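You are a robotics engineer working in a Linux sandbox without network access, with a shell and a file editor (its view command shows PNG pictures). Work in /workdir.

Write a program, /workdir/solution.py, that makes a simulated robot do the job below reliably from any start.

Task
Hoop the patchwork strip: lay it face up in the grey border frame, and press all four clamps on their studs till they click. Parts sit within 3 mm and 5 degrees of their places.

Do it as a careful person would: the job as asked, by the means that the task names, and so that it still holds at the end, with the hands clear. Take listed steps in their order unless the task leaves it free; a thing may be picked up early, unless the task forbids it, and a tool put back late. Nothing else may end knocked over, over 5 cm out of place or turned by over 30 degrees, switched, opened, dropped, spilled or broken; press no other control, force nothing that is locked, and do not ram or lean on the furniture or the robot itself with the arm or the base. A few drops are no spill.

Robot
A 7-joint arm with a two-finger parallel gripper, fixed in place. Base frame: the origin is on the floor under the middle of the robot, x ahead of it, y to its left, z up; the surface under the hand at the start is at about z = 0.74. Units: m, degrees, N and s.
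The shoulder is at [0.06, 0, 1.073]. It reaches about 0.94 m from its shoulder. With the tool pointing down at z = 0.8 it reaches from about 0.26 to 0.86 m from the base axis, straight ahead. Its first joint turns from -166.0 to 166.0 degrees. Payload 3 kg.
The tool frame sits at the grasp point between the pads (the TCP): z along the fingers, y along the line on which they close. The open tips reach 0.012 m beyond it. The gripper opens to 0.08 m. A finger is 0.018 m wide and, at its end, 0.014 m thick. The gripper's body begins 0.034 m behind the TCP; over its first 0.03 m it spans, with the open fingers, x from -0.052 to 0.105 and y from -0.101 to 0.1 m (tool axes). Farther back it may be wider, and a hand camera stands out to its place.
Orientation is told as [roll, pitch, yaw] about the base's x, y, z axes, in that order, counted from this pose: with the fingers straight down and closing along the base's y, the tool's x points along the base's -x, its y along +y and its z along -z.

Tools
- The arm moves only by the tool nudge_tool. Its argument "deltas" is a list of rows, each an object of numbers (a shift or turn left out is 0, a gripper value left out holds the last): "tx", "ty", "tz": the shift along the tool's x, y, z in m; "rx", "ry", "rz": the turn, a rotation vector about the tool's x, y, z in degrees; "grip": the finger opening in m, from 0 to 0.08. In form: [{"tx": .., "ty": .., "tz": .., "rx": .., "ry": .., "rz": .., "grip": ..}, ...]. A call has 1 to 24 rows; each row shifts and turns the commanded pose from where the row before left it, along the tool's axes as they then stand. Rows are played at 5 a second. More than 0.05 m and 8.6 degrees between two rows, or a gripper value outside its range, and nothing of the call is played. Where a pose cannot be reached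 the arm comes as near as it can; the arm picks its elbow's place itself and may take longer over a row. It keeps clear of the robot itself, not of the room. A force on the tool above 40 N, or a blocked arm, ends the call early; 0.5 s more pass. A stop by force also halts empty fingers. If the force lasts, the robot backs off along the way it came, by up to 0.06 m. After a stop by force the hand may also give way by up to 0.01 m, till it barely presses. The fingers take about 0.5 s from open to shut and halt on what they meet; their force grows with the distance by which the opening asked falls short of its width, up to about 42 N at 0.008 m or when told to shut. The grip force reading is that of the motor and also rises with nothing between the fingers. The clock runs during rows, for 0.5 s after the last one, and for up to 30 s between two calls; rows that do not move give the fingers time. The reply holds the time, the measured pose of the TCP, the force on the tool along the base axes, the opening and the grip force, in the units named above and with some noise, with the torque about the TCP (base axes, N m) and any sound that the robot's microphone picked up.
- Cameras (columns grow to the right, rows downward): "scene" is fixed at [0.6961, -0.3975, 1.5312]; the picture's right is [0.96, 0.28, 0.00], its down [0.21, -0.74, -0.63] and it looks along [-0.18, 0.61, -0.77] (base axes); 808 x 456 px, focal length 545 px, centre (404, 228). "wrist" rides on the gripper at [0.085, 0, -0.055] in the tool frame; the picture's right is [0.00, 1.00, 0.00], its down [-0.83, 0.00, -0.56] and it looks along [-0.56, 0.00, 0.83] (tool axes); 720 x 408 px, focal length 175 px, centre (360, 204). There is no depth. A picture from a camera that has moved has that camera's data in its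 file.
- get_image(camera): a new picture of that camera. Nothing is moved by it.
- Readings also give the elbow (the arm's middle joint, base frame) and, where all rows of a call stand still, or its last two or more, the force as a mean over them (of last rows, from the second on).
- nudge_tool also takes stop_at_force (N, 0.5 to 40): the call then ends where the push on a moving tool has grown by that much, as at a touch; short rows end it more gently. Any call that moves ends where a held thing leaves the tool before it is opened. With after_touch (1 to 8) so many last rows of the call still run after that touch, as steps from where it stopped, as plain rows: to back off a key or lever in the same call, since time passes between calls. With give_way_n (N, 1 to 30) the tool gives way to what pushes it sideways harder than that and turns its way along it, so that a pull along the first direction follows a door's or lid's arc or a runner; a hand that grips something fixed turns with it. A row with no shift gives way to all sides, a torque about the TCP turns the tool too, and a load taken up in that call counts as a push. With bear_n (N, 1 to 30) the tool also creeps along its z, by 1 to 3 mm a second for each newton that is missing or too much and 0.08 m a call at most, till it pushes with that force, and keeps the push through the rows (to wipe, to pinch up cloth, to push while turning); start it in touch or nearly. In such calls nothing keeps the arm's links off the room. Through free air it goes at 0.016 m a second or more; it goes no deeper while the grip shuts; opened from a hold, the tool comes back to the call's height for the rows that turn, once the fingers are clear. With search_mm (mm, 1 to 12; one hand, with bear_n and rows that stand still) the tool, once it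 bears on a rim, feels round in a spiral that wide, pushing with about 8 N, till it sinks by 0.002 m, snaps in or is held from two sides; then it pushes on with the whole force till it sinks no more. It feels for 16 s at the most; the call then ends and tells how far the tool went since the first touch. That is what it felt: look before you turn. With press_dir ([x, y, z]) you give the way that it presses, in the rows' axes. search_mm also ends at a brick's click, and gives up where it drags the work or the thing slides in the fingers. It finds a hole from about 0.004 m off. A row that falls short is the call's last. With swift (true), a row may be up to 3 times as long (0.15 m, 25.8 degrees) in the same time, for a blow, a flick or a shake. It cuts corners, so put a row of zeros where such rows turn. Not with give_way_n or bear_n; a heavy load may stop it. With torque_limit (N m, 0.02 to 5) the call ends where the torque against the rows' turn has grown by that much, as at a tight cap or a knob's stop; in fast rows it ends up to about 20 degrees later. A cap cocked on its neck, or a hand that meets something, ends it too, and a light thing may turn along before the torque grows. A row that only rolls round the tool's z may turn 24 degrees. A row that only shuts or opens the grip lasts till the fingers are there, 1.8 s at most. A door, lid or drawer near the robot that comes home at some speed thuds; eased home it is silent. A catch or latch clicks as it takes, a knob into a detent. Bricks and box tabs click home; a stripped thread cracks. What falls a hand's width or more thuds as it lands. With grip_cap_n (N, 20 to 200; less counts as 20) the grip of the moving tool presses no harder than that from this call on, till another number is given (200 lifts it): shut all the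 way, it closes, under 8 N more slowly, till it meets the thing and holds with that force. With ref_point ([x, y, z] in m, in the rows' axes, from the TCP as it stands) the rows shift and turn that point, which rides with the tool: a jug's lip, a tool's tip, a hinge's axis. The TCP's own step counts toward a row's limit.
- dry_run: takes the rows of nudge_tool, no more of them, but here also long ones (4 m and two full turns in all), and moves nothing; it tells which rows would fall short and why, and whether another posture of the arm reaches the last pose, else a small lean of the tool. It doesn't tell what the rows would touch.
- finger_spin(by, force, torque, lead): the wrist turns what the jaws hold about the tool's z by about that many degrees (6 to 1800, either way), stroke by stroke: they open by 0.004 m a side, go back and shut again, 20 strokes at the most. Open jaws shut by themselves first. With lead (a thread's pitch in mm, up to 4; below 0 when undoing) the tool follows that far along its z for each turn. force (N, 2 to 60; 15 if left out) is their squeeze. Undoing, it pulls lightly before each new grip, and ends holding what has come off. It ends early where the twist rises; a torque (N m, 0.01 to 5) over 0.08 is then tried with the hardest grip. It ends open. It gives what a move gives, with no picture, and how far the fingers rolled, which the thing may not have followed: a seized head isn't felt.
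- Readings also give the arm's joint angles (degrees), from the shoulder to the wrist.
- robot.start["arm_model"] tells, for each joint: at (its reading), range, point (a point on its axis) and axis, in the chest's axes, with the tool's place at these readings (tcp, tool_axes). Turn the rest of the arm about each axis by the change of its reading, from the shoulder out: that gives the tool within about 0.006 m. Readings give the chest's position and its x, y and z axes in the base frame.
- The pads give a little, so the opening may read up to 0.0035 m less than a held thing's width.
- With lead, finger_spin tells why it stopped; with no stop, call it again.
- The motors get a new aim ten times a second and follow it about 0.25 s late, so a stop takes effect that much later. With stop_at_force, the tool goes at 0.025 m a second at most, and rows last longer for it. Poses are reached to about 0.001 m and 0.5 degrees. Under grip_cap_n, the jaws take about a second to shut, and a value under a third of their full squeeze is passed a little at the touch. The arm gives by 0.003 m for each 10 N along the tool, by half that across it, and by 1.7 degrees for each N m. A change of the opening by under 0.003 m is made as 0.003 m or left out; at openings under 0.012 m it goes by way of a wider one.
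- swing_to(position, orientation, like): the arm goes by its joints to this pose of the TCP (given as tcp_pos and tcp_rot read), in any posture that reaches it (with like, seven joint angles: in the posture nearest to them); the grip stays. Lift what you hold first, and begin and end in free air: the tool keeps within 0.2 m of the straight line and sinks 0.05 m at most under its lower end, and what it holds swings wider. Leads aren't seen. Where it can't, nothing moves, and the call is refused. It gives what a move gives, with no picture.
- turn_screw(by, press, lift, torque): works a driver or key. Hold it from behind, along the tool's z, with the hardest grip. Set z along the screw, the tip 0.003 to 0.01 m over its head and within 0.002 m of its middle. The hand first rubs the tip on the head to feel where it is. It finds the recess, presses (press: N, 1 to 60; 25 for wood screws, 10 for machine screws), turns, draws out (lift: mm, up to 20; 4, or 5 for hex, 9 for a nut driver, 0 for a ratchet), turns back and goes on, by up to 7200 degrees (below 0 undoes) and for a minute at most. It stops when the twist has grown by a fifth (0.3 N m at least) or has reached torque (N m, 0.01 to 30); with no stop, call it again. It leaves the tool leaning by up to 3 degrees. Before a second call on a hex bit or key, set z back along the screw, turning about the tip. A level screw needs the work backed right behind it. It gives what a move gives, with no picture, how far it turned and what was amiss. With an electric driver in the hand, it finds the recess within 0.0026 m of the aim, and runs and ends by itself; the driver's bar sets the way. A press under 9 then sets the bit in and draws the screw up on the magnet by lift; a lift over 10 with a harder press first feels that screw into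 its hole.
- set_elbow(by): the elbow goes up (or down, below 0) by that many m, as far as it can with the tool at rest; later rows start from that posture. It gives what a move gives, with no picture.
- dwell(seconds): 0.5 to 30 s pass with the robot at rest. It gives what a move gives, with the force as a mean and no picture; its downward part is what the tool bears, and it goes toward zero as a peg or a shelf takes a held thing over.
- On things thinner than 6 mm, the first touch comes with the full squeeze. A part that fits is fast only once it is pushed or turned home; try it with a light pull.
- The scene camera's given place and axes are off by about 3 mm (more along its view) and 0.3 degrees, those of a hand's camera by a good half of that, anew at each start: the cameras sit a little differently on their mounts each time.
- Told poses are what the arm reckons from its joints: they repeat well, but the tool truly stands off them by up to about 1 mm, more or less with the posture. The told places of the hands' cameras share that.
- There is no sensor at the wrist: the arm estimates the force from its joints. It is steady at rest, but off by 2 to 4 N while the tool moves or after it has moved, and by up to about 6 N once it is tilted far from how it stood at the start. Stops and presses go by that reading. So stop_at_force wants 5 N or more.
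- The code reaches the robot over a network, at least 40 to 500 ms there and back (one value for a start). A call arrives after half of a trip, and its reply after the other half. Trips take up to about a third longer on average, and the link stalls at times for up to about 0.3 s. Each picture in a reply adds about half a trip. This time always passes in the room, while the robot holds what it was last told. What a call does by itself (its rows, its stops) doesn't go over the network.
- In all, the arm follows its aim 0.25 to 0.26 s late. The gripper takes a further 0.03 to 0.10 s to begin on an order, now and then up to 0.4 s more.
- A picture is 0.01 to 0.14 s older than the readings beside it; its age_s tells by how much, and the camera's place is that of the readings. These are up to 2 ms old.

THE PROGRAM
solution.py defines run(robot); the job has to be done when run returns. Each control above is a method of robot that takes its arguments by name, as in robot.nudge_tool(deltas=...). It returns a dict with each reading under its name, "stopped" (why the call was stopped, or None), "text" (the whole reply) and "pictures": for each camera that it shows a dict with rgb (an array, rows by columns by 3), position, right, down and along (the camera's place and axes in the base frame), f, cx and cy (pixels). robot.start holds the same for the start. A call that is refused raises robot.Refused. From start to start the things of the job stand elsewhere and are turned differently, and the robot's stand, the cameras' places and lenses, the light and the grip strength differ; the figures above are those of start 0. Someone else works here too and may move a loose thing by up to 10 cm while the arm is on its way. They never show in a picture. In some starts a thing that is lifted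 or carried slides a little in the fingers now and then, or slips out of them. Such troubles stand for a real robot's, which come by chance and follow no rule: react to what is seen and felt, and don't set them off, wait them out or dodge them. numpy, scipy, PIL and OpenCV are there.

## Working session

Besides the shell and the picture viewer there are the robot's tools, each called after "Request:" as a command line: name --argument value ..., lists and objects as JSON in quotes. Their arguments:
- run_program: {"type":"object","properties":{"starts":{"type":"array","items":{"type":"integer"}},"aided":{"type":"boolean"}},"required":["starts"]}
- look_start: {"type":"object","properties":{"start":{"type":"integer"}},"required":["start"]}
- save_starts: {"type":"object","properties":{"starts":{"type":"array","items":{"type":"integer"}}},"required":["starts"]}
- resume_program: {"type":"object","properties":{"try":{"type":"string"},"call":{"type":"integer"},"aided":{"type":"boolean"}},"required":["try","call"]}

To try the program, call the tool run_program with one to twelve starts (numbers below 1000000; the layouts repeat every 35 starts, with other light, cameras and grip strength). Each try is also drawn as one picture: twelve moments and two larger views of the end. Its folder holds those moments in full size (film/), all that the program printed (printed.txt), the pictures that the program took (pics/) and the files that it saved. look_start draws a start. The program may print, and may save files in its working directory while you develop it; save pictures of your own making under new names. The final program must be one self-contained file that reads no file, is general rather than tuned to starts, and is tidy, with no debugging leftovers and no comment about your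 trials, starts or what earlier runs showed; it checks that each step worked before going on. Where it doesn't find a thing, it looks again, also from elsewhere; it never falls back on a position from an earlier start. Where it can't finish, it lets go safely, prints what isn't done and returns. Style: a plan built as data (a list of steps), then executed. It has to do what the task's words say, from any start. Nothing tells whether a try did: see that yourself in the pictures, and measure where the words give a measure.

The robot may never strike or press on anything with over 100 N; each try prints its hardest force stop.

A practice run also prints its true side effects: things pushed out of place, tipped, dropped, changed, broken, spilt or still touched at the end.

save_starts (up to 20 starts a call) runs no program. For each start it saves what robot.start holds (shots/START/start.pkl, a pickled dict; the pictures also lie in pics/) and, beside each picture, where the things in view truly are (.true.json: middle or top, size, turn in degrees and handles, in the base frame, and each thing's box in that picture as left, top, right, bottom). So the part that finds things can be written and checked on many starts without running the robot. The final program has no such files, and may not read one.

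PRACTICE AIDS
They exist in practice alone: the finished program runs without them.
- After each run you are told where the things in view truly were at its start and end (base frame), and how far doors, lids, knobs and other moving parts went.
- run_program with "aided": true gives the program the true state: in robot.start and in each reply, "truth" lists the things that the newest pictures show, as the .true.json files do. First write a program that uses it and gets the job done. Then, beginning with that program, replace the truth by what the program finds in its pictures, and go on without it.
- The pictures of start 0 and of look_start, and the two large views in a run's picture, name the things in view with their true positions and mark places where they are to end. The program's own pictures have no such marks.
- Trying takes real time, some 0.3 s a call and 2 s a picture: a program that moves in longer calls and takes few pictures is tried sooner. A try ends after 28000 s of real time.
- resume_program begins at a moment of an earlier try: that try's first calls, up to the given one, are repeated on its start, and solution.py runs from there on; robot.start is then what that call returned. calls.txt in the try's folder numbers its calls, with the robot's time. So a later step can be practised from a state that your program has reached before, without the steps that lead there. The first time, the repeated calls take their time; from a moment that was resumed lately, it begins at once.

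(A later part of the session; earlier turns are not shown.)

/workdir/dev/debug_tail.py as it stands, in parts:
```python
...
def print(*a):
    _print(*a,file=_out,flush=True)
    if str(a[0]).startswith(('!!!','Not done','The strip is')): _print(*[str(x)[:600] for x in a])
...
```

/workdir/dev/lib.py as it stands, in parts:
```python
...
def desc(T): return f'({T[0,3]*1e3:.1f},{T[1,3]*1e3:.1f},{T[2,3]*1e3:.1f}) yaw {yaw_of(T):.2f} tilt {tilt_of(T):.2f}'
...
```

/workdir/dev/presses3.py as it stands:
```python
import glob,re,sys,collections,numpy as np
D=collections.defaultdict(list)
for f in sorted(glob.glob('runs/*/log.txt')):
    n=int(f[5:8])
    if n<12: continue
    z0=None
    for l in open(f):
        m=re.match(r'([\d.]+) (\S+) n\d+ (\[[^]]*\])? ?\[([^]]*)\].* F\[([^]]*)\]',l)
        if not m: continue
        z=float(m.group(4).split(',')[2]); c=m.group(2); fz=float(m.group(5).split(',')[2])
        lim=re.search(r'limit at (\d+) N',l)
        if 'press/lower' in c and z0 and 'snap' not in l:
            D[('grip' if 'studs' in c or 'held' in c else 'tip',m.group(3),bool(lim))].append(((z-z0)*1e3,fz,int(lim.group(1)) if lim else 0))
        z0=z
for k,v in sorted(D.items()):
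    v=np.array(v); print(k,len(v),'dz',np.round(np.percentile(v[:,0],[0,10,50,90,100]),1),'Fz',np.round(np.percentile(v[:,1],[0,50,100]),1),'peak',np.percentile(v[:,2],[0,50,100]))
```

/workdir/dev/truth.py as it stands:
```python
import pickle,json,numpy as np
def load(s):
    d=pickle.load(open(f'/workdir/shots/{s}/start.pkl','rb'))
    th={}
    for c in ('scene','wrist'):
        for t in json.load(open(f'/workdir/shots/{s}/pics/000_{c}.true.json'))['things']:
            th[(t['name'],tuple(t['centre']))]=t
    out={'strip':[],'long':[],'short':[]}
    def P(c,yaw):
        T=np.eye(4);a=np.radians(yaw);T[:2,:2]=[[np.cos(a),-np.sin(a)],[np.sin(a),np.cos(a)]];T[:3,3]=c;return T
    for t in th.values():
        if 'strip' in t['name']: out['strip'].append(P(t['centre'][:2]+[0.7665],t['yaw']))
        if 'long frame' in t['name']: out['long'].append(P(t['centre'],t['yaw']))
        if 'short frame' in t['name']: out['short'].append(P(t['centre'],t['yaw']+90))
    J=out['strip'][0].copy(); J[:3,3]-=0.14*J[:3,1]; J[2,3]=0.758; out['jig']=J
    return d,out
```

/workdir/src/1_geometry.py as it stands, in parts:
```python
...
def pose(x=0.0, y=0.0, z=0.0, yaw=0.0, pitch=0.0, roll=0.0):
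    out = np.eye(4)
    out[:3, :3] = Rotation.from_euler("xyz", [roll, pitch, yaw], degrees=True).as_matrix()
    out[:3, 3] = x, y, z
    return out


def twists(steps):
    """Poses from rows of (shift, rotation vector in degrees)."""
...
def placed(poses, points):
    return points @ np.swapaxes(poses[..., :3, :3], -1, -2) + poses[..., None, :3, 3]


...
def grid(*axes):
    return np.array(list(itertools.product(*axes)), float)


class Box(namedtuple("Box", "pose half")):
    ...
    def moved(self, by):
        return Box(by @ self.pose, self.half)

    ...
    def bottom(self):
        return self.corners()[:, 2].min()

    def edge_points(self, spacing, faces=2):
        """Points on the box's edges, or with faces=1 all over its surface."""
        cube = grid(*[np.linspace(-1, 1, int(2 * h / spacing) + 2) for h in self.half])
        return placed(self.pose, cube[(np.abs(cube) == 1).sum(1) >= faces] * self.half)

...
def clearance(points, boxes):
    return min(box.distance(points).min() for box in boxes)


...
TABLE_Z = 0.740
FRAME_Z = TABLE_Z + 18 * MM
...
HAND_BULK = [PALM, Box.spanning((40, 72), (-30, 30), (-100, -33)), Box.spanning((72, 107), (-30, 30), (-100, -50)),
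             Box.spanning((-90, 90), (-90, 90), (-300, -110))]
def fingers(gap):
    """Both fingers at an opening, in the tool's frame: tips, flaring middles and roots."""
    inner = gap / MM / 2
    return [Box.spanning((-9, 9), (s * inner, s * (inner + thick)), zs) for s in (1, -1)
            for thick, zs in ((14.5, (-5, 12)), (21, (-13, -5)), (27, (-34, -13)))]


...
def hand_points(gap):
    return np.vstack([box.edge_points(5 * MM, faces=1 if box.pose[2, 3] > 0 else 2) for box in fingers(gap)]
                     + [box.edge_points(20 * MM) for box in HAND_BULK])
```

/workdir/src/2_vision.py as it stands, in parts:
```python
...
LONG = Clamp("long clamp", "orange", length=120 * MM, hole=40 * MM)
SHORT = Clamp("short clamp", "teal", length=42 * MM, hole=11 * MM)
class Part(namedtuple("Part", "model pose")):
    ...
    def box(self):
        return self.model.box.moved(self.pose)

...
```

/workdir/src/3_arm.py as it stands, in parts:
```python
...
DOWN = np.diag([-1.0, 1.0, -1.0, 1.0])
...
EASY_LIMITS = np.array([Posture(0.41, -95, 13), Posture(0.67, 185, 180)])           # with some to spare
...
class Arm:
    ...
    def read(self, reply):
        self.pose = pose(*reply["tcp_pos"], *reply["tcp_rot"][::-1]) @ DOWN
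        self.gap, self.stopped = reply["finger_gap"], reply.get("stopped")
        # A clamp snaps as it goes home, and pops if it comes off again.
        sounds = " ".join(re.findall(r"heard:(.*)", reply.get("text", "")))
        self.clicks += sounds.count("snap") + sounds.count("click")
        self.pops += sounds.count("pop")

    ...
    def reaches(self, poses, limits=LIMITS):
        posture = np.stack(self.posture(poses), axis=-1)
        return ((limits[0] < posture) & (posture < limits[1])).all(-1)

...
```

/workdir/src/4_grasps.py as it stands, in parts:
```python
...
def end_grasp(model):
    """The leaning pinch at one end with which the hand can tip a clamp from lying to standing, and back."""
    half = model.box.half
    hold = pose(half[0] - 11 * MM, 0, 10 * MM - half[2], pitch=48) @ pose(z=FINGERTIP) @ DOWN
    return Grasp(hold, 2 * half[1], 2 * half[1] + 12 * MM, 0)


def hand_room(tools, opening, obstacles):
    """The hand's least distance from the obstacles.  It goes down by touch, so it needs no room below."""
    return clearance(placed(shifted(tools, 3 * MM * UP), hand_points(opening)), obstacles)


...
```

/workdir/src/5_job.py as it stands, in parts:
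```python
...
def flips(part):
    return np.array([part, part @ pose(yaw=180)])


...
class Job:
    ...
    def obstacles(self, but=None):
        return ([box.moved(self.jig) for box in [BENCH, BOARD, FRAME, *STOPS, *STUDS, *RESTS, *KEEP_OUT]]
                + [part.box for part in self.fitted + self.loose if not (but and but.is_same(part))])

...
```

```bash
cd /workdir; for s in 48 94; do echo "#### $s"; grep -v "search \|judged" runs/038_start$s/log.txt | grep -B16 -A9 -m1 "passed its limit" | sed 's/(the readings are.*//' | cut -c1-230; done; grep -B8 -A2 "met something" runs/038_start46/log.txt | grep -v "search \|judged" | cut -c1-220 | head -40
```

```text
#### 48
129.8 put_down/travel/move/follow n22  [0.5004, 0.4042, 0.9109] [-18.3, -15.9, 107.9] e[0.6, -0.2, 0.0]/0.2 F[-2.7, 0.1, -1.4] g0.021/50.3 J[3, 21, 36, 132, -20, 9, -51]~-104 
133.0 put_down/travel/move/follow n12  [0.5064, 0.3951, 0.8957] [0.8, -43.5, 104.6] e[0.4, -0.2, -0.2]/0.2 F[-1.5, 0.1, -0.5] g0.021/49.9 J[-32, 52, 67, 127, -8, 22, -76]~-136 
136.9 quarter_turn/put_down/lower/follow n17 [6] [0.5063, 0.3955, 0.8583] [0.8, -43.5, 104.6] e[0.3, 0.2, 3.4]/0.2 F[-1.1, -0.5, 0.0] g0.021/49.9 J[-29, 55, 62, 126, -10, 19, -78]~-141 TOUCH16
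138.2 quarter_turn/put_down/release/grip n2 [200] [0.5064, 0.3955, 0.8584] [0.8, -43.5, 104.6] e[0.4, 0.2, 0.1]/0.2 F[-1.0, -0.4, -0.4] g0.0301/0.2 J[-29, 55, 63, 126, -10, 19, -78]~-141 
140.4 release/rise/move/follow n7  [0.506, 0.3951, 0.9035] [0.9, -43.5, 104.6] e[-0.0, -0.2, 0.2]/0.2 F[-2.9, 0.1, -1.3] g0.0301/0.0 J[-33, 51, 68, 127, -8, 22, -76]~-135 
144.1 hover/travel/move/follow n14  [0.5085, 0.4096, 0.9134] [-0.6, -42.0, -164.6] e[0.1, -0.0, 0.5]/0.5 F[1.5, -1.5, -0.6] g0.0301/0.0 J[0, 67, 64, 70, -28, 105, -134]~-162 
145.2 quarter_turn/take/hover/grip n2 [200] [0.5085, 0.4096, 0.9134] [-0.6, -42.0, -164.6] e[0.1, -0.0, 0.5]/0.5 F[1.5, -1.5, -0.6] g0.0259/0.0 J[0, 67, 64, 70, -28, 105, -134]~-162 
150.4 take/pick/lower/follow n22 [8] [0.5089, 0.4099, 0.858] [-0.7, -42.0, -164.6] e[0.5, 0.3, 0.1]/0.5 F[3.2, -1.7, 0.0] g0.0259/0.0 J[1, 70, 61, 71, -30, 101, -136]~-163 
151.8 quarter_turn/take/pick/grip n2 [60] [0.5089, 0.4098, 0.858] [-0.6, -42.0, -164.6] e[0.5, 0.2, 0.1]/0.5 F[3.3, -1.7, 0.0] g0.0131/49.9 J[1, 70, 61, 71, -30, 101, -136]~-163 
153.2 lift/rise/move/follow n6  [0.5088, 0.4096, 0.8951] [-0.7, -42.0, -164.6] e[0.4, -0.0, -0.9]/0.5 F[1.8, -1.7, -1.8] g0.0/38.3 J[0, 68, 63, 71, -30, 104, -135]~-162 stopped in row 4: the held thing left the tool; the commanded
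!!!!! 153.2 the arm was stopped: stopped in row 4: the held thing left the tool; the commanded pose is now the measured one
press on the far long clamp: the arm was stopped: stopped in row 4: the held thing left the tool; the commanded pose is now the measured one
===== press on the far long clamp
154.6 recover/release/grip n2 [200] [0.5089, 0.4095, 0.895] [-0.7, -42.0, -164.6] e[0.1, -0.1, -0.1]/0.0 F[1.9, -1.5, -1.7] g0.0221/0.1 J[0, 69, 63, 70, -30, 104, -135]~-162 
156.7 release/rise/move/follow n7  [0.5086, 0.4094, 0.9402] [-0.7, -42.0, -164.6] e[-0.2, -0.2, 0.1]/0.0 F[2.6, -1.5, -3.0] g0.0221/0.1 J[0, 65, 65, 69, -27, 107, -134]~-161 
   grasp c0.0 room6.0 off0 z3.0 lean0 sl0 w14/26 stretch 0.524
160.6 hover/travel/move/follow n20  [0.5079, 0.4112, 0.8723] [-1.1, -11.9, 131.2] e[6.5, 3.0, 55.3]/28.6 F[-0.4, -1.3, 5.1] g0.0221/0.6 J[-13, 44, 56, 114, -34, 44, -70]~-107 stopped in row 14: the force on the tool passed its lim
!!!!! 160.6 the arm was stopped: stopped in row 14: the force on the tool passed its limit at 50 N 
press on the far long clamp: the arm was stopped: stopped in row 14: the force on the tool passed its limit at 50 N 
===== press on the far long clamp
   grasp c0.0 room6.0 off0 z3.0 lean0 sl0 w14/26 stretch 0.524
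162.2 hover/travel/move/follow n11  [0.5086, 0.4138, 0.8734] [-1.3, -8.3, 123.0] e[7.2, 5.6, 56.4]/19.7 F[-0.4, -0.6, 4.4] g0.0221/0.1 J[-9, 40, 53, 114, -35, 42, -61]~-94 stopped in row 4: the force on the tool passed its limit a
!!!!! 162.2 the arm was stopped: stopped in row 4: the force on the tool passed its limit at 52 N 
press on the far long clamp: the arm was stopped: stopped in row 4: the force on the tool passed its limit at 52 N 
===== press on the far long clamp
   grasp c0.0 room6.0 off0 z3.0 lean0 sl0 w14/26 stretch 0.524
#### 94
154.1 put_down/travel/move/follow n22  [0.4725, 0.4107, 0.8752] [-13.4, -24.6, 120.2] e[-0.4, -0.2, -0.0]/0.1 F[-0.1, 0.7, -1.7] g0.0212/36.1 J[-16, 36, 55, 132, -21, 12, -68]~-142 
156.4 put_down/travel/move/follow n8  [0.4693, 0.3965, 0.8971] [0.3, -42.3, 119.7] e[0.4, -0.2, 0.5]/0.2 F[-1.5, 0.1, -1.2] g0.0212/35.8 J[-34, 54, 70, 126, -14, 33, -82]~-137 
160.1 quarter_turn/put_down/lower/follow n17 [6] [0.4685, 0.3967, 0.8585] [0.3, -42.3, 119.8] e[-0.4, 0.0, 2.9]/0.1 F[0.2, -0.4, 1.9] g0.0212/35.9 J[-31, 57, 65, 126, -16, 30, -83]~-142 TOUCH16
161.5 quarter_turn/put_down/release/grip n2 [200] [0.4686, 0.3967, 0.8585] [0.3, -42.3, 119.7] e[-0.3, 0.0, 0.0]/0.2 F[0.4, -0.2, 1.7] g0.0302/0.1 J[-31, 57, 65, 126, -16, 30, -83]~-142 
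163.6 release/rise/move/follow n7  [0.4684, 0.3964, 0.9034] [0.3, -42.3, 119.7] e[-0.5, -0.3, -0.1]/0.2 F[0.5, 0.4, 0.9] g0.0302/0.2 J[-34, 54, 71, 126, -14, 34, -82]~-137 
167.1 hover/travel/move/follow n14  [0.4687, 0.4109, 0.9135] [-0.2, -42.2, -150.1] e[-0.0, -0.1, 0.6]/0.4 F[1.5, 0.6, 1.9] g0.0302/0.0 J[1, 66, 66, 76, -34, 109, -142]~-170 
168.3 quarter_turn/take/hover/grip n2 [200] [0.4687, 0.4109, 0.9135] [-0.2, -42.2, -150.2] e[-0.0, -0.1, 0.6]/0.5 F[1.6, 0.4, 1.9] g0.0259/0.1 J[1, 66, 66, 76, -34, 109, -142]~-170 
173.4 take/pick/lower/follow n22 [8] [0.4689, 0.4106, 0.858] [-0.2, -42.2, -150.2] e[0.2, -0.4, 0.1]/0.5 F[2.1, -0.6, 0.4] g0.0259/0.0 J[2, 70, 64, 76, -37, 105, -142]~-171 
174.7 quarter_turn/take/pick/grip n2 [60] [0.4689, 0.4107, 0.8581] [-0.2, -42.2, -150.1] e[0.2, -0.3, 0.2]/0.4 F[1.4, 0.4, 1.3] g0.0133/36.4 J[2, 70, 64, 76, -37, 105, -142]~-171 
176.0 lift/rise/move/follow n6  [0.4689, 0.4103, 0.8949] [-0.2, -42.1, -150.2] e[0.2, -0.7, -1.3]/0.4 F[1.4, -0.7, 0.4] g0.0/27.5 J[1, 67, 65, 76, -35, 107, -142]~-170 stopped in row 4: the held thing left the tool; the commanded 
!!!!! 176.0 the arm was stopped: stopped in row 4: the held thing left the tool; the commanded pose is now the measured one
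press on the far long clamp: the arm was stopped: stopped in row 4: the held thing left the tool; the commanded pose is now the measured one
===== press on the far long clamp
177.2 recover/release/grip n2 [200] [0.4691, 0.4103, 0.8948] [-0.2, -42.1, -150.2] e[0.2, 0.0, -0.1]/0.0 F[1.7, -0.9, 0.0] g0.022/0.0 J[1, 67, 65, 76, -35, 107, -142]~-170 
179.3 release/rise/move/follow n7  [0.4686, 0.4103, 0.94] [-0.2, -42.1, -150.2] e[-0.3, 0.0, 0.1]/0.0 F[-0.3, -0.9, 0.9] g0.022/0.0 J[1, 64, 67, 75, -32, 111, -141]~-170 
   grasp c0.0 room6.0 off0 z3.0 lean0 sl0 w14/26 stretch 0.496
183.7 hover/travel/move/follow n24  [0.4696, 0.4125, 0.8739] [-2.1, -12.6, 123.9] e[6.8, 5.5, 56.9]/39.9 F[-0.1, -1.1, 6.1] g0.022/0.0 J[-14, 39, 58, 122, -34, 37, -60]~-101 stopped in row 17: the force on the tool passed its limi
!!!!! 183.7 the arm was stopped: stopped in row 17: the force on the tool passed its limit at 51 N 
press on the far long clamp: the arm was stopped: stopped in row 17: the force on the tool passed its limit at 51 N 
===== press on the far long clamp
   grasp c0.0 room6.0 off0 z3.0 lean0 sl0 w14/26 stretch 0.496
185.4 hover/travel/move/follow n13  [0.4706, 0.4129, 0.8739] [-1.8, -8.6, 111.4] e[7.8, 5.9, 56.9]/26.9 F[3.1, 0.8, 5.8] g0.022/0.1 J[-9, 34, 52, 122, -33, 35, -46]~-81 stopped in row 5: the force on the tool passed its limit at 5
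!!!!! 185.4 the arm was stopped: stopped in row 5: the force on the tool passed its limit at 56 N 
press on the far long clamp: the arm was stopped: stopped in row 5: the force on the tool passed its limit at 56 N 
===== press on the far long clamp
   grasp c0.0 room6.0 off0 z3.0 lean0 sl0 w14/26 stretch 0.496
101.8 put_down/travel/move/follow n22  [0.0966, -0.5527, 0.909] [-20.8, -13.0, 17.0] e[0.3, -0.2, -0.6]/0.1 F[1.3, 0.7, -1.9] g0.0211/28.8 J[-99, 12, 13, 135, 43, 21, -140]~-156 
105.2 put_down/travel/move/follow n13  [0.1031, -0.5289, 0.8942] [0.1, -42.3, 14.6] e[0.5, 0.4, -0.4]/0.2 F[-1.8, 0.1, -2.0] g0.0211/28.7 J[-109, 22, 13, 120, 39, 63, -137]~-144 
109.0 quarter_turn/put_down/lower/follow n17 [6] [0.1026, -0.5292, 0.8561] [0.1, -42.3, 14.6] e[-0.0, 0.1, 2.5]/0.2 F[-0.7, -0.4, -0.7] g0.0211/28.7 J[-109, 26, 13, 119, 40, 59, -139]~-147 TOUCH15
110.3 quarter_turn/put_down/release/grip n2 [200] [0.1026, -0.5283, 0.856] [0.1, -42.3, 14.6] e[-0.0, 1.0, -0.1]/0.2 F[-0.3, 0.1, -1.0] g0.0303/0.0 J[-109, 26, 13, 119, 40, 59, -139]~-147 
112.5 release/rise/move/follow n7  [0.1035, -0.5292, 0.9007] [0.1, -42.3, 14.6] e[0.9, 0.1, -0.4]/0.2 F[-1.7, 0.1, -1.2] g0.0303/0.0 J[-109, 21, 13, 120, 39, 64, -136]~-144 
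116.1 hover/travel/move/follow n14  [0.1158, -0.533, 0.9129] [-0.3, -42.0, 104.9] e[0.5, 0.6, -0.0]/0.2 F[-1.1, -2.1, -0.7] g0.0303/0.0 J[-97, 36, 18, 91, -12, 97, -180]~-185 
117.9 quarter_turn/take/hover/grip n2 [200] [0.1157, -0.5331, 0.913] [-0.3, -42.0, 104.9] e[0.4, 0.5, 0.1]/0.2 F[-1.2, -2.1, -0.4] g0.0262/0.1 J[-97, 36, 18, 91, -12, 97, -180]~-185 
121.1 take/pick/lower/follow n22 [8] [0.1168, -0.5339, 0.8738] [-0.4, -42.0, 105.0] e[1.5, -0.3, 15.9]/0.3 F[-1.5, -2.1, 1.5] g0.0262/0.1 J[-97, 40, 18, 91, -13, 93, -179]~-185 TOUCH13
!!!!! 121.1 the fingers met something on the way to the long clamp on its side
press on the far long clamp: the fingers met something on the way to the long clamp on its side
===== press on the far long clamp
   grasp c0.0 room6.0 off0 z3.0 lean0 sl0 w22/34 stretch 0.669
--
661.6 set_aside/put_down/release/grip n2 [200] [0.4257, -0.4444, 0.7553] [-0.2, 1.8, 29.9] e[-0.0, -1.1, 3.4]/0.5 F[2.5, 0.8, -1.1] g0.0303/0.1 J[-18, 42, -30, 117, 37, 30, -104]~-76 
663.8 release/rise/move/follow n7  [0.4255, -0.4436, 0.798] [-0.2, 1.8, 29.9] e[-0.2, -0.3, 1.1]/0.5 F[0.4, 0.0, -0.9] g0.0303/0.1 J[-15, 37, -34, 119, 33, 34, -102]~-77 
665.1 release/rise/move/follow n3  [0.4255, -0.4436, 0.7979] [-0.2, 1.8, 29.9] e[-0.2, -0.3, 1.0]/0.5 F[0.4, -0.1, -0.9] g0.0303/0.1 J[-15, 37, -34, 119, 33, 34, -102]~-77 
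670.4 hover/travel/move/follow n22  [0.4093, -0.4524, 0.8125] [3.6, 44.8, -133.2] e[-0.6, -0.7, 0.8]/0.5 F[-3.3, 1.3, -2.2] g0.0303/0.0 J[-25, 47, -44, 108, 75, 82, 26]~29 
672.0 hover/travel/move/follow n4  [0.4078, -0.453, 0.8137] [0.2, 48.0, -150.1] e[-0.7, -0.6, 0.7]/0.1 F[-2.4, 0.4, -1.7] g0.0303/0.1 J[-25, 44, -43, 114, 83, 78, 32]~30 
673.3 hover/travel/move/follow n3  [0.4078, -0.453, 0.8136] [0.2, 48.0, -150.1] e[-0.7, -0.6, 0.6]/0.1 F[-2.4, 0.4, -1.8] g0.0303/0.0 J[-25, 44, -43, 114, 83, 78, 32]~30 
674.4 turn_over/take/hover/grip n2 [200] [0.4086, -0.4535, 0.8134] [0.2, 48.0, -150.1] e[0.3, -1.0, 0.2]/0.1 F[-2.3, 1.0, -2.0] g0.0343/0.1 J[-25, 44, -43, 114, 84, 78, 32]~30 
679.2 take/pick/lower/follow n22 [8] [0.4098, -0.4524, 0.7626] [0.3, 47.7, -150.3] e[1.5, 0.1, 4.6]/0.5 F[-1.5, -0.1, -0.5] g0.0343/0.1 J[-27, 50, -40, 111, 88, 77, 29]~26 TOUCH20
!!!!! 679.2 the fingers met something on the way to the short clamp
press on the left short clamp: the fingers met something on the way to the short clamp
===== press on the left short clamp
681.3 recover/rise/move/follow n7  [0.4086, -0.4529, 0.8024] [0.2, 47.9, -150.2] e[0.3, -0.4, -0.2]/0.2 F[-2.8, 0.4, -2.2] g0.0343/0.0 J[-26, 45, -42, 113, 84, 77, 32]~29 
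--
723.5 set_aside/put_down/lower/follow n17 [6] [0.4245, -0.4446, 0.7567] [0.1, 4.2, 29.9] e[-0.1, -0.6, 5.3]/0.4 F[0.9, 1.0, 0.1] g0.0211/28.9 J[-18, 42, -30, 117, 32, 30, -100]~-71 TOUCH14
724.9 set_aside/put_down/release/grip n2 [200] [0.4245, -0.4446, 0.7567] [0.1, 4.2, 29.9] e[-0.1, -0.6, 0.0]/0.4 F[1.0, 0.8, -0.4] g0.0303/0.0 J[-18, 42, -30, 117, 32, 30, -100]~-71 
727.0 release/rise/move/follow n7  [0.4244, -0.4442, 0.8018] [0.1, 4.2, 29.9] e[-0.2, -0.2, 0.1]/0.4 F[1.5, 1.3, -1.4] g0.0303/0.2 J[-15, 36, -33, 119, 28, 34, -98]~-72 
732.3 hover/travel/move/follow n22  [0.4097, -0.452, 0.8128] [3.4, 45.2, -133.1] e[-0.1, -0.3, 0.7]/0.4 F[-0.7, -1.3, -1.4] g0.0303/0.1 J[-27, 46, -42, 108, 74, 81, 26]~29 
733.9 hover/travel/move/follow n4  [0.4075, -0.4531, 0.8133] [-0.1, 48.2, -150.4] e[-1.0, -0.7, 0.3]/0.2 F[-1.2, 0.8, -1.2] g0.0303/0.1 J[-26, 44, -42, 114, 83, 78, 32]~30 
735.2 hover/travel/move/follow n3  [0.4086, -0.4534, 0.8131] [-0.1, 48.2, -150.4] e[0.1, -1.0, 0.1]/0.2 F[-1.4, 0.8, -1.2] g0.0303/0.0 J[-26, 44, -42, 114, 83, 78, 32]~30 
736.4 turn_over/take/hover/grip n2 [200] [0.4085, -0.453, 0.8131] [-0.1, 48.2, -150.4] e[-0.1, -0.4, 0.1]/0.2 F[-1.5, 0.9, -1.1] g0.0343/0.1 J[-26, 44, -42, 114, 83, 78, 32]~30 
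741.2 take/pick/lower/follow n22 [8] [0.4096, -0.4522, 0.7625] [0.3, 47.8, -150.1] e[1.0, 0.4, 4.5]/0.3 F[-1.2, 0.8, -1.9] g0.0343/0.1 J[-29, 50, -39, 111, 87, 76, 29]~26 TOUCH20
!!!!! 741.2 the fingers met something on the way to the short clamp
press on the left short clamp: the fingers met something on the way to the short clamp
===== press on the left short clamp
743.3 recover/rise/move/follow n7  [0.4081, -0.4528, 0.8024] [-0.2, 48.2, -150.5] e[-0.5, -0.2, -0.1]/0.3 F[-1.5, -0.2, -2.3] g0.0343/0.0 J[-27, 44, -41, 113, 83, 77, 32]~29 
--
782.1 put_down/travel/move/follow n3  [0.4246, -0.4435, 0.7922] [-0.3, 2.0, 29.8] e[-0.2, 0.1, 0.3]/0.4 F[1.0, 1.6, 0.4] g0.0214/29.1 J[-21, 36, -28, 120, 27, 31, -98]~-76 
```

View /workdir/runs/038_start48/film.png

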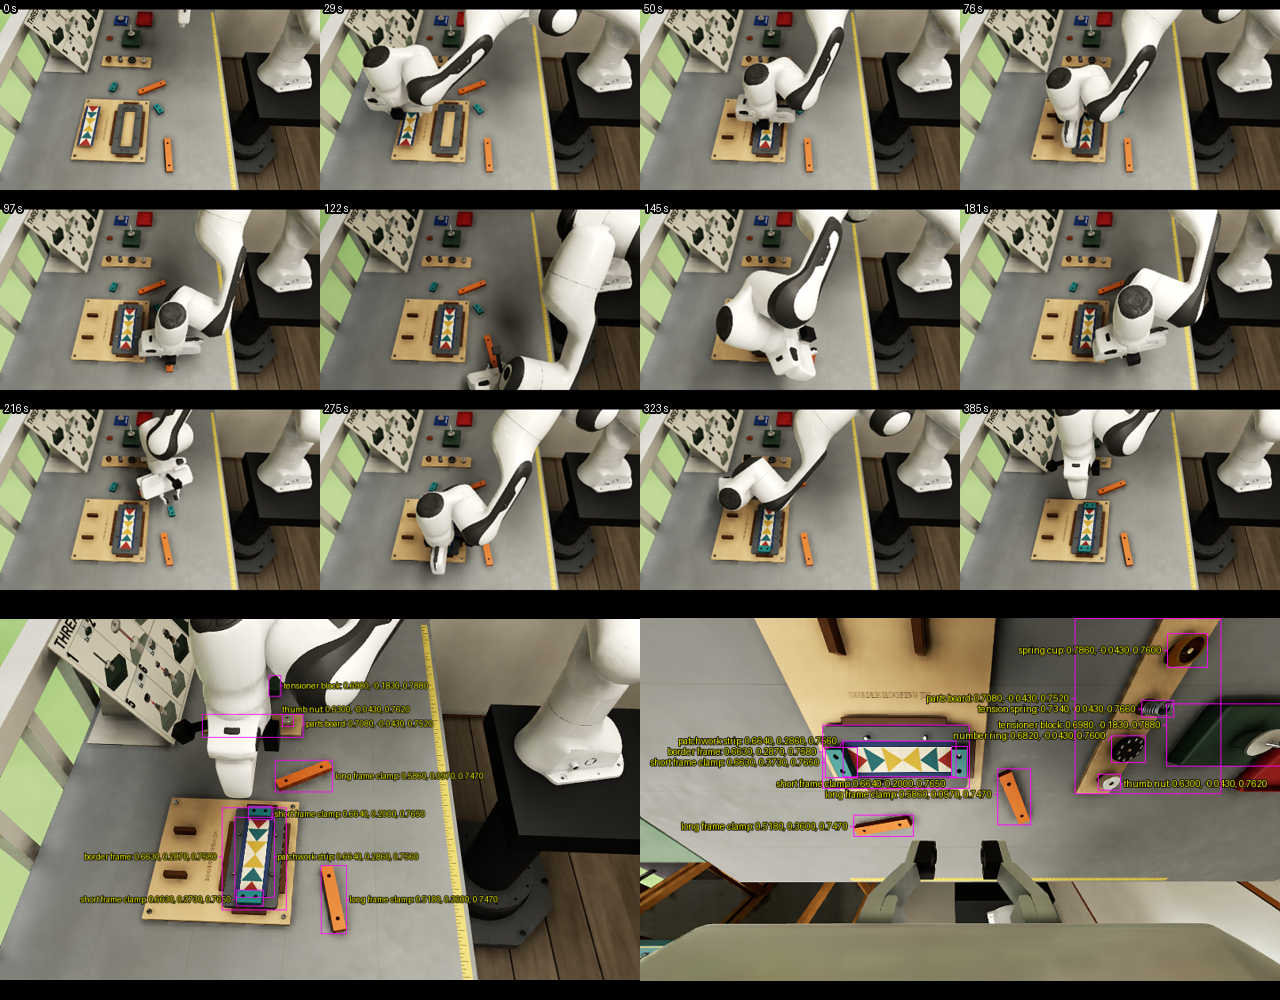

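```bash
cd /workdir; grep -v "search \|judged" runs/038_start48/log.txt | grep -B7 -A1 "^!!!!!.*no free spot" | cut -c1-220; cat dev/lib.py; cat dev/t9.py | head -50; python dev/presses3.py | grep grip
```

```text
215.6 hover/travel/move/follow n22  [0.5073, 0.1905, 0.8121] [3.9, 44.1, -57.7] e[0.9, -0.6, 0.1]/0.5 F[-0.9, -0.8, -0.6] g0.0299/0.1 J[-19, 30, 31, 130, 39, 46, 36]~20 
217.1 hover/travel/move/follow n4  [0.5071, 0.1888, 0.8127] [0.5, 47.9, -74.6] e[0.3, -0.8, -0.3]/0.4 F[-0.9, -0.2, -0.9] g0.0299/0.0 J[-24, 29, 34, 133, 52, 42, 37]~20 
218.5 bring/take/hover/grip n2 [200] [0.507, 0.1889, 0.8126] [0.5, 47.9, -74.5] e[0.2, -0.6, -0.4]/0.4 F[-0.9, -0.3, -0.8] g0.0339/0.2 J[-24, 29, 34, 133, 52, 42, 37]~20 
223.4 take/pick/lower/follow n21 [8] [0.508, 0.1893, 0.7587] [0.5, 47.9, -74.5] e[1.2, -0.2, 0.7]/0.4 F[-1.0, -0.9, -0.4] g0.0339/0.1 J[-22, 38, 32, 130, 52, 37, 33]~14 
224.8 bring/take/pick/grip n2 [60] [0.5079, 0.1893, 0.7587] [0.5, 47.9, -74.5] e[1.1, -0.2, 0.7]/0.4 F[-1.0, -0.9, -0.3] g0.021/50.2 J[-22, 38, 32, 130, 52, 37, 33]~14 
226.8 lift/rise/move/follow n6  [0.5068, 0.189, 0.7973] [0.5, 47.9, -74.5] e[0.0, -0.5, 0.6]/0.4 F[-1.2, -0.6, -2.2] g0.021/49.6 J[-23, 32, 33, 132, 52, 40, 36]~18 
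   pic18 take/pick/lift/measure_held short clamp (502.2,207.5,782.7) y-75.0 t1.7 sup 1.00 moved [0.3, 0.3, -3.0, -0.1, -1.7, -0.1]
!!!!! 226.8 there is no free spot for the short clamp
press on the left short clamp: there is no free spot for the short clamp
--
307.5 release/rise/move/follow n7  [0.7424, 0.0858, 0.797] [-0.2, 0.3, 89.6] e[-0.3, -0.7, 0.2]/0.4 F[-0.9, -0.1, -1.8] g0.0299/0.0 J[-10, 48, 20, 92, -22, 44, -70]~-82 
311.2 hover/travel/move/follow n14  [0.741, 0.1066, 0.8131] [-0.1, 47.9, 89.6] e[-1.0, -0.4, 0.1]/0.4 F[1.5, -1.0, -1.8] g0.0299/0.1 J[20, 56, 0, 74, -46, 76, -48]~-44 
312.5 bring/take/hover/grip n2 [200] [0.7411, 0.1066, 0.8131] [-0.1, 47.8, 89.6] e[-0.6, -0.4, 0.1]/0.4 F[1.6, -0.9, -1.9] g0.0339/0.1 J[20, 56, 0, 74, -46, 76, -48]~-44 
317.7 take/pick/lower/follow n22 [8] [0.7415, 0.1062, 0.7582] [-0.1, 47.8, 89.6] e[-0.2, -0.8, 0.2]/0.4 F[1.5, 0.0, -0.4] g0.0339/0.0 J[20, 63, -1, 70, -46, 74, -46]~-43 
319.0 bring/take/pick/grip n2 [60] [0.7416, 0.1062, 0.7583] [-0.1, 47.8, 89.6] e[-0.1, -0.8, 0.3]/0.4 F[1.7, -0.1, -0.2] g0.021/49.8 J[20, 63, -1, 70, -46, 74, -46]~-43 
321.0 lift/rise/move/follow n6  [0.7415, 0.106, 0.796] [-0.1, 47.8, 89.7] e[-0.2, -1.0, -0.3]/0.4 F[0.2, -1.2, -1.8] g0.021/49.3 J[20, 58, -1, 73, -45, 75, -47]~-44 
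   pic25 take/pick/lift/measure_held short clamp (740.6,85.2,784.8) y89.3 t0.4 sup 0.99 moved [-2.7, 0.9, 0.1, -0.2, 0.2, -0.4]
!!!!! 321.0 there is no free spot for the short clamp
press on the right short clamp: there is no free spot for the short clamp
import sys,time,pickle,glob; sys.path.insert(0,'/workdir/dev')
for f in sorted(glob.glob('/workdir/src/[0-9]_*.py')): exec(compile(open(f).read(),f,'exec'))
np.set_printoptions(precision=3,suppress=True,linewidth=200)
def tool(l): return pose(*l['tcp_pos'],*l['tcp_rot'][::-1])@np.diag([-1.,1,-1,1])
def desc(T): return f'({T[0,3]*1e3:.1f},{T[1,3]*1e3:.1f},{T[2,3]*1e3:.1f}) yaw {yaw_of(T):.2f} tilt {tilt_of(T):.2f}'
def overlay(pic,v,items,k=3,crop=None):
    im=cv2.resize(pic['rgb'][...,::-1].copy(),None,fx=k,fy=k,interpolation=cv2.INTER_CUBIC)
    m=cv2.resize(v.clear,None,fx=k,fy=k,interpolation=cv2.INTER_NEAREST)==0
    im[m]=im[m]*0.6+np.array([60,0,60])*0.4
    allp=[]
    for model,T in items:
        pts,n,f,h=v.edge_pixels(model,T,2)
        px=v.pixels(placed(T,pts)); allp.append(px)
        for p,q,hh in zip(px,f,h):
            cv2.circle(im,tuple(np.round((p+.5)*k-.5).astype(int)),1,(0,255,0) if np.linalg.norm(p-q)<.8 and hh>.05 else (0,0,255),-1)
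    if crop is None and allp and len(np.vstack(allp)):
        a=np.vstack(allp); lo=np.maximum(a.min(0)-15,0)*k; hi=(a.max(0)+15)*k
        im=im[int(lo[1]):int(hi[1]),int(lo[0]):int(hi[0])]
    return im
def montage(ims,cols=2,w=800,path='/workdir/dev/a.png'):
    ims=[cv2.resize(i,None,fx=min(w/i.shape[1],0.7*w/i.shape[0]),fy=min(w/i.shape[1],0.7*w/i.shape[0]),interpolation=cv2.INTER_AREA) for i in ims]
    rows=[]
    for i in range(0,len(ims),cols):
        h=max(a.shape[0] for a in ims[i:i+cols]); r=np.zeros((h,w*cols,3),np.uint8)
        for j,a in enumerate(ims[i:i+cols]): r[:a.shape[0],j*w:j*w+a.shape[1]]=a
        rows.append(r)
    cv2.imwrite(path,np.vstack(rows))
# offline check of turn_over: spots and ways in all layouts
exec(open('/workdir/dev/lib.py').read())
from truth import load
class R: pass
for s in range(35):
    d,o=load(s); out=''
    for model in (LONG,LONG.shapes[1],SHORT,SHORT.shapes[1]):
      for yaw in (0,180):
        r=R(); r.start=d; job=Job(r); arm=job.arm; J=job.jig=job.frame=o['jig']
        job.loose=[Part(m,T) for m,k in((LONG,'long'),(SHORT,'short')) for T in o[k]]
        worst=[1,99,1,0]
        def move(*targets,pace=0):
            P=np.array(arm.path(targets,0.01)); p=arm.posture(P)
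            if len(targets)>1 or pace==0: worst[0]=min(worst[0],job.room(P,job.obstacles()))
            worst[1]=min(worst[1],p.bend.min()); worst[2]=min(worst[2],p.stretch.min()); worst[3]=max(worst[3],p.stretch.max()); arm.aim=arm.pose=targets[-1]
        def lower(z,*a,**k): arm.aim=arm.pose=at_height(arm.aim,z+(0.003 if job.held else 0))
        def grip(o,f=0): arm.gap=o if o else want[0]
        want=[0]; hv=job.hover
        def hover(part,g): want[0]=g.width-MM; return hv(part,g)
        job.hover=hover; arm.move,arm.lower,arm.grip=move,lower,grip; job.view=lambda:0; job.measure_held=lambda v:0
        g=grasps(model)[0]; arm.aim=arm.pose=J@pose(0,0.03,0.035,yaw)@g.hold; arm.gap=g.width; job.held=Held(model,g.hold,g.width)
        if not arm.reaches(arm.pose): continue
        try: job.turn_over(); out+=f' {worst[0]*1e3:.0f}/{worst[1]:.0f}/{worst[2]*100:.0f}-{worst[3]*100:.0f}'
        except Trouble as e: out+=' NONE'
    print(s,out)
('grip', '[28]', False) 6 dz [-0.1 -0.1  0.   0.   0.1] Fz [-0.6  2.8  5.5] peak [0. 0. 0.]
('grip', '[33]', False) 48 dz [-4.8 -0.4 -0.2  0.   0.1] Fz [-0.2  3.6  6.5] peak [0. 0. 0.]
('grip', '[39]', True) 9 dz [-1.2 -1.1 -0.8 -0.3 -0.2] Fz [-0.4  3.5  6.3] peak [41. 44. 49.]
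```

```bash
cd /workdir; cat > dev/t10.py <<'E'
exec(open('/workdir/dev/lib.py').read())
for model in (LONG,LONG.shapes[1],SHORT,SHORT.shapes[1]):
    g=end_grasp(model); h=model.box.half
    flat=pose(z=h[2])@g.hold; up=pose(z=h[0],pitch=-90)@g.hold
    print(model.name,'TCP z',flat[2,3],up[2,3])
    for T in (flat,up): print('   ',[round(b.moved(T).bottom()*1e3,1) for b in HAND_BULK+fingers(0.034)[:3]])
E
python dev/t10.py; grep -h "quarter_turn/put_down/lower" runs/0[23]*/log.txt | awk '{print $7}' | tr -d ']' | sort -n | uniq -c | awk '{printf "%s:%s ",$2,$1}'
```

```text
long clamp TCP z 0.018029567276306297 0.11791773790572874
    [np.float64(2.1), np.float64(69.8), np.float64(105.0), np.float64(24.8), np.float64(3.3), np.float64(14.7), np.float64(20.0)]
    [np.float64(116.4), np.float64(94.3), np.float64(83.5), np.float64(139.4), np.float64(103.0), np.float64(115.6), np.float64(121.6)]
long clamp on its side TCP z 0.018029567276306297 0.11791773790572874
    [np.float64(2.1), np.float64(69.8), np.float64(105.0), np.float64(24.8), np.float64(3.3), np.float64(14.7), np.float64(20.0)]
    [np.float64(116.4), np.float64(94.3), np.float64(83.5), np.float64(139.4), np.float64(103.0), np.float64(115.6), np.float64(121.6)]
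short clamp TCP z 0.018029567276306297 0.03991773790572874
    [np.float64(2.1), np.float64(69.8), np.float64(105.0), np.float64(24.8), np.float64(3.3), np.float64(14.7), np.float64(20.0)]
    [np.float64(38.4), np.float64(16.3), np.float64(5.5), np.float64(61.4), np.float64(25.0), np.float64(37.6), np.float64(43.6)]
short clamp on its side TCP z 0.018029567276306297 0.03991773790572874
    [np.float64(2.1), np.float64(69.8), np.float64(105.0), np.float64(24.8), np.float64(3.3), np.float64(14.7), np.float64(20.0)]
    [np.float64(38.4), np.float64(16.3), np.float64(5.5), np.float64(61.4), np.float64(25.0), np.float64(37.6), np.float64(43.6)]
0.7779:1 0.778:1 0.7781:1 0.7784:1 0.7786:3 0.7787:1 0.7789:1 0.7792:2 0.7794:4 0.7795:1 0.7796:1 0.7797:2 0.7798:1 0.7799:2 0.78:1 0.7801:3 0.7802:2 0.7803:2 0.7804:2 0.7805:1 0.7808:1 0.7809:4 0.781:1 0.7819:1 0.7821:1 0.7823:1 0.7826:2 0.7833:1 0.7835:1 0.7853:1 0.7854:1 0.7892:1 0.8561:1 0.8564:2 0.8568:1 0.8569:2 0.8571:1 0.8572:1 0.8573:1 0.8574:2 0.8575:1 0.8577:3 0.8578:1 0.8579:1 0.8581:1 0.8582:4 0.8583:2 0.8584:3 0.8585:2 0.8588:1 0.8592:2 0.8617:1 
```

```bash
cd /workdir; cat > dev/t10.py <<'E'
exec(open('/workdir/dev/lib.py').read())
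from truth import load
class R: pass
def mk(s):
    d,o=load(s); r=R(); r.start=d; job=Job(r); job.jig=job.frame=o['jig']; return job,o
job,o=mk(11); T=pose(0.4098,-0.4524,0.7626,-150.3,47.7,0.3)@DOWN
names=['bench','board','frame']
for n,b in zip(names,job.obstacles()): print(n,clearance(placed(T,hand_points(0.034)),[b]))
job,o=mk(13)
job.loose=[Part(LONG,pose(.586,.097,.747,28)),Part(LONG,pose(.518,.36,.747,103))]
tool=pose(0.7415, 0.106, 0.796,89.7,47.8,-0.1)@DOWN; P=pose(.7406,.0852,.7848,89.3)
for hold in (np.linalg.inv(P)@tool,end_grasp(SHORT).hold):
    model=SHORT; other=SHORT.shapes[1]
    standing = pose(z=model.box.half[0] - model.box.half[2], pitch=-90)
    turned, grasp = standing @ pose(roll=90), end_grasp(other)
    holds=np.array([standing@hold,turned@grasp.hold]); obstacles=job.obstacles()
    places = grid(np.linspace(-0.28, 0.24, 14), np.linspace(-0.24, 0.16, 11),[TABLE_Z - FRAME_Z + model.box.half[2]], [0], [0], range(0, 360, 15))
    spots=job.jig@twists(places); print(len(spots))
    spots = spots[job.arm.reaches(spots[:, None] @ flips(np.eye(4)) @ DOWN, EASY_LIMITS).any(1)]; print(len(spots))
    spots = spots[job.arm.reaches(spots[:, None] @ holds, EASY_LIMITS).all(1)]; print(len(spots))
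    a=np.array([clearance(model.box.moved(s).edge_points(0.01), obstacles[1:]) for s in spots]); print((a>0.042).sum(),(a>0.03).sum())
    for s in spots[a>0.03]: print(desc(s),round(clearance(model.box.moved(s).edge_points(0.01), obstacles[1:]),3),round(hand_room(s@holds,0.034,obstacles[1:]),4),round(hand_room(s@holds,0.034,obstacles[:1]),4)) if np.random.rand()<0.15 else 0
E
python dev/t10.py
```

```text
bench 0.006665384066756229
board -0.001881638567892415
frame 0.007752182387167141
3696
2256
56
9 16
(503.0,247.0,747.0) yaw 105.00 tilt 0.00 0.032 -0.0005 0.0085
3696
2256
56
9 16
(423.0,447.0,747.0) yaw 135.00 tilt 0.00 0.054 -0.0055 0.0085
(543.0,247.0,747.0) yaw 105.00 tilt 0.00 0.033 -0.0005 0.0085
(543.0,167.0,747.0) yaw 105.00 tilt 0.00 0.036 -0.0005 0.0085
```

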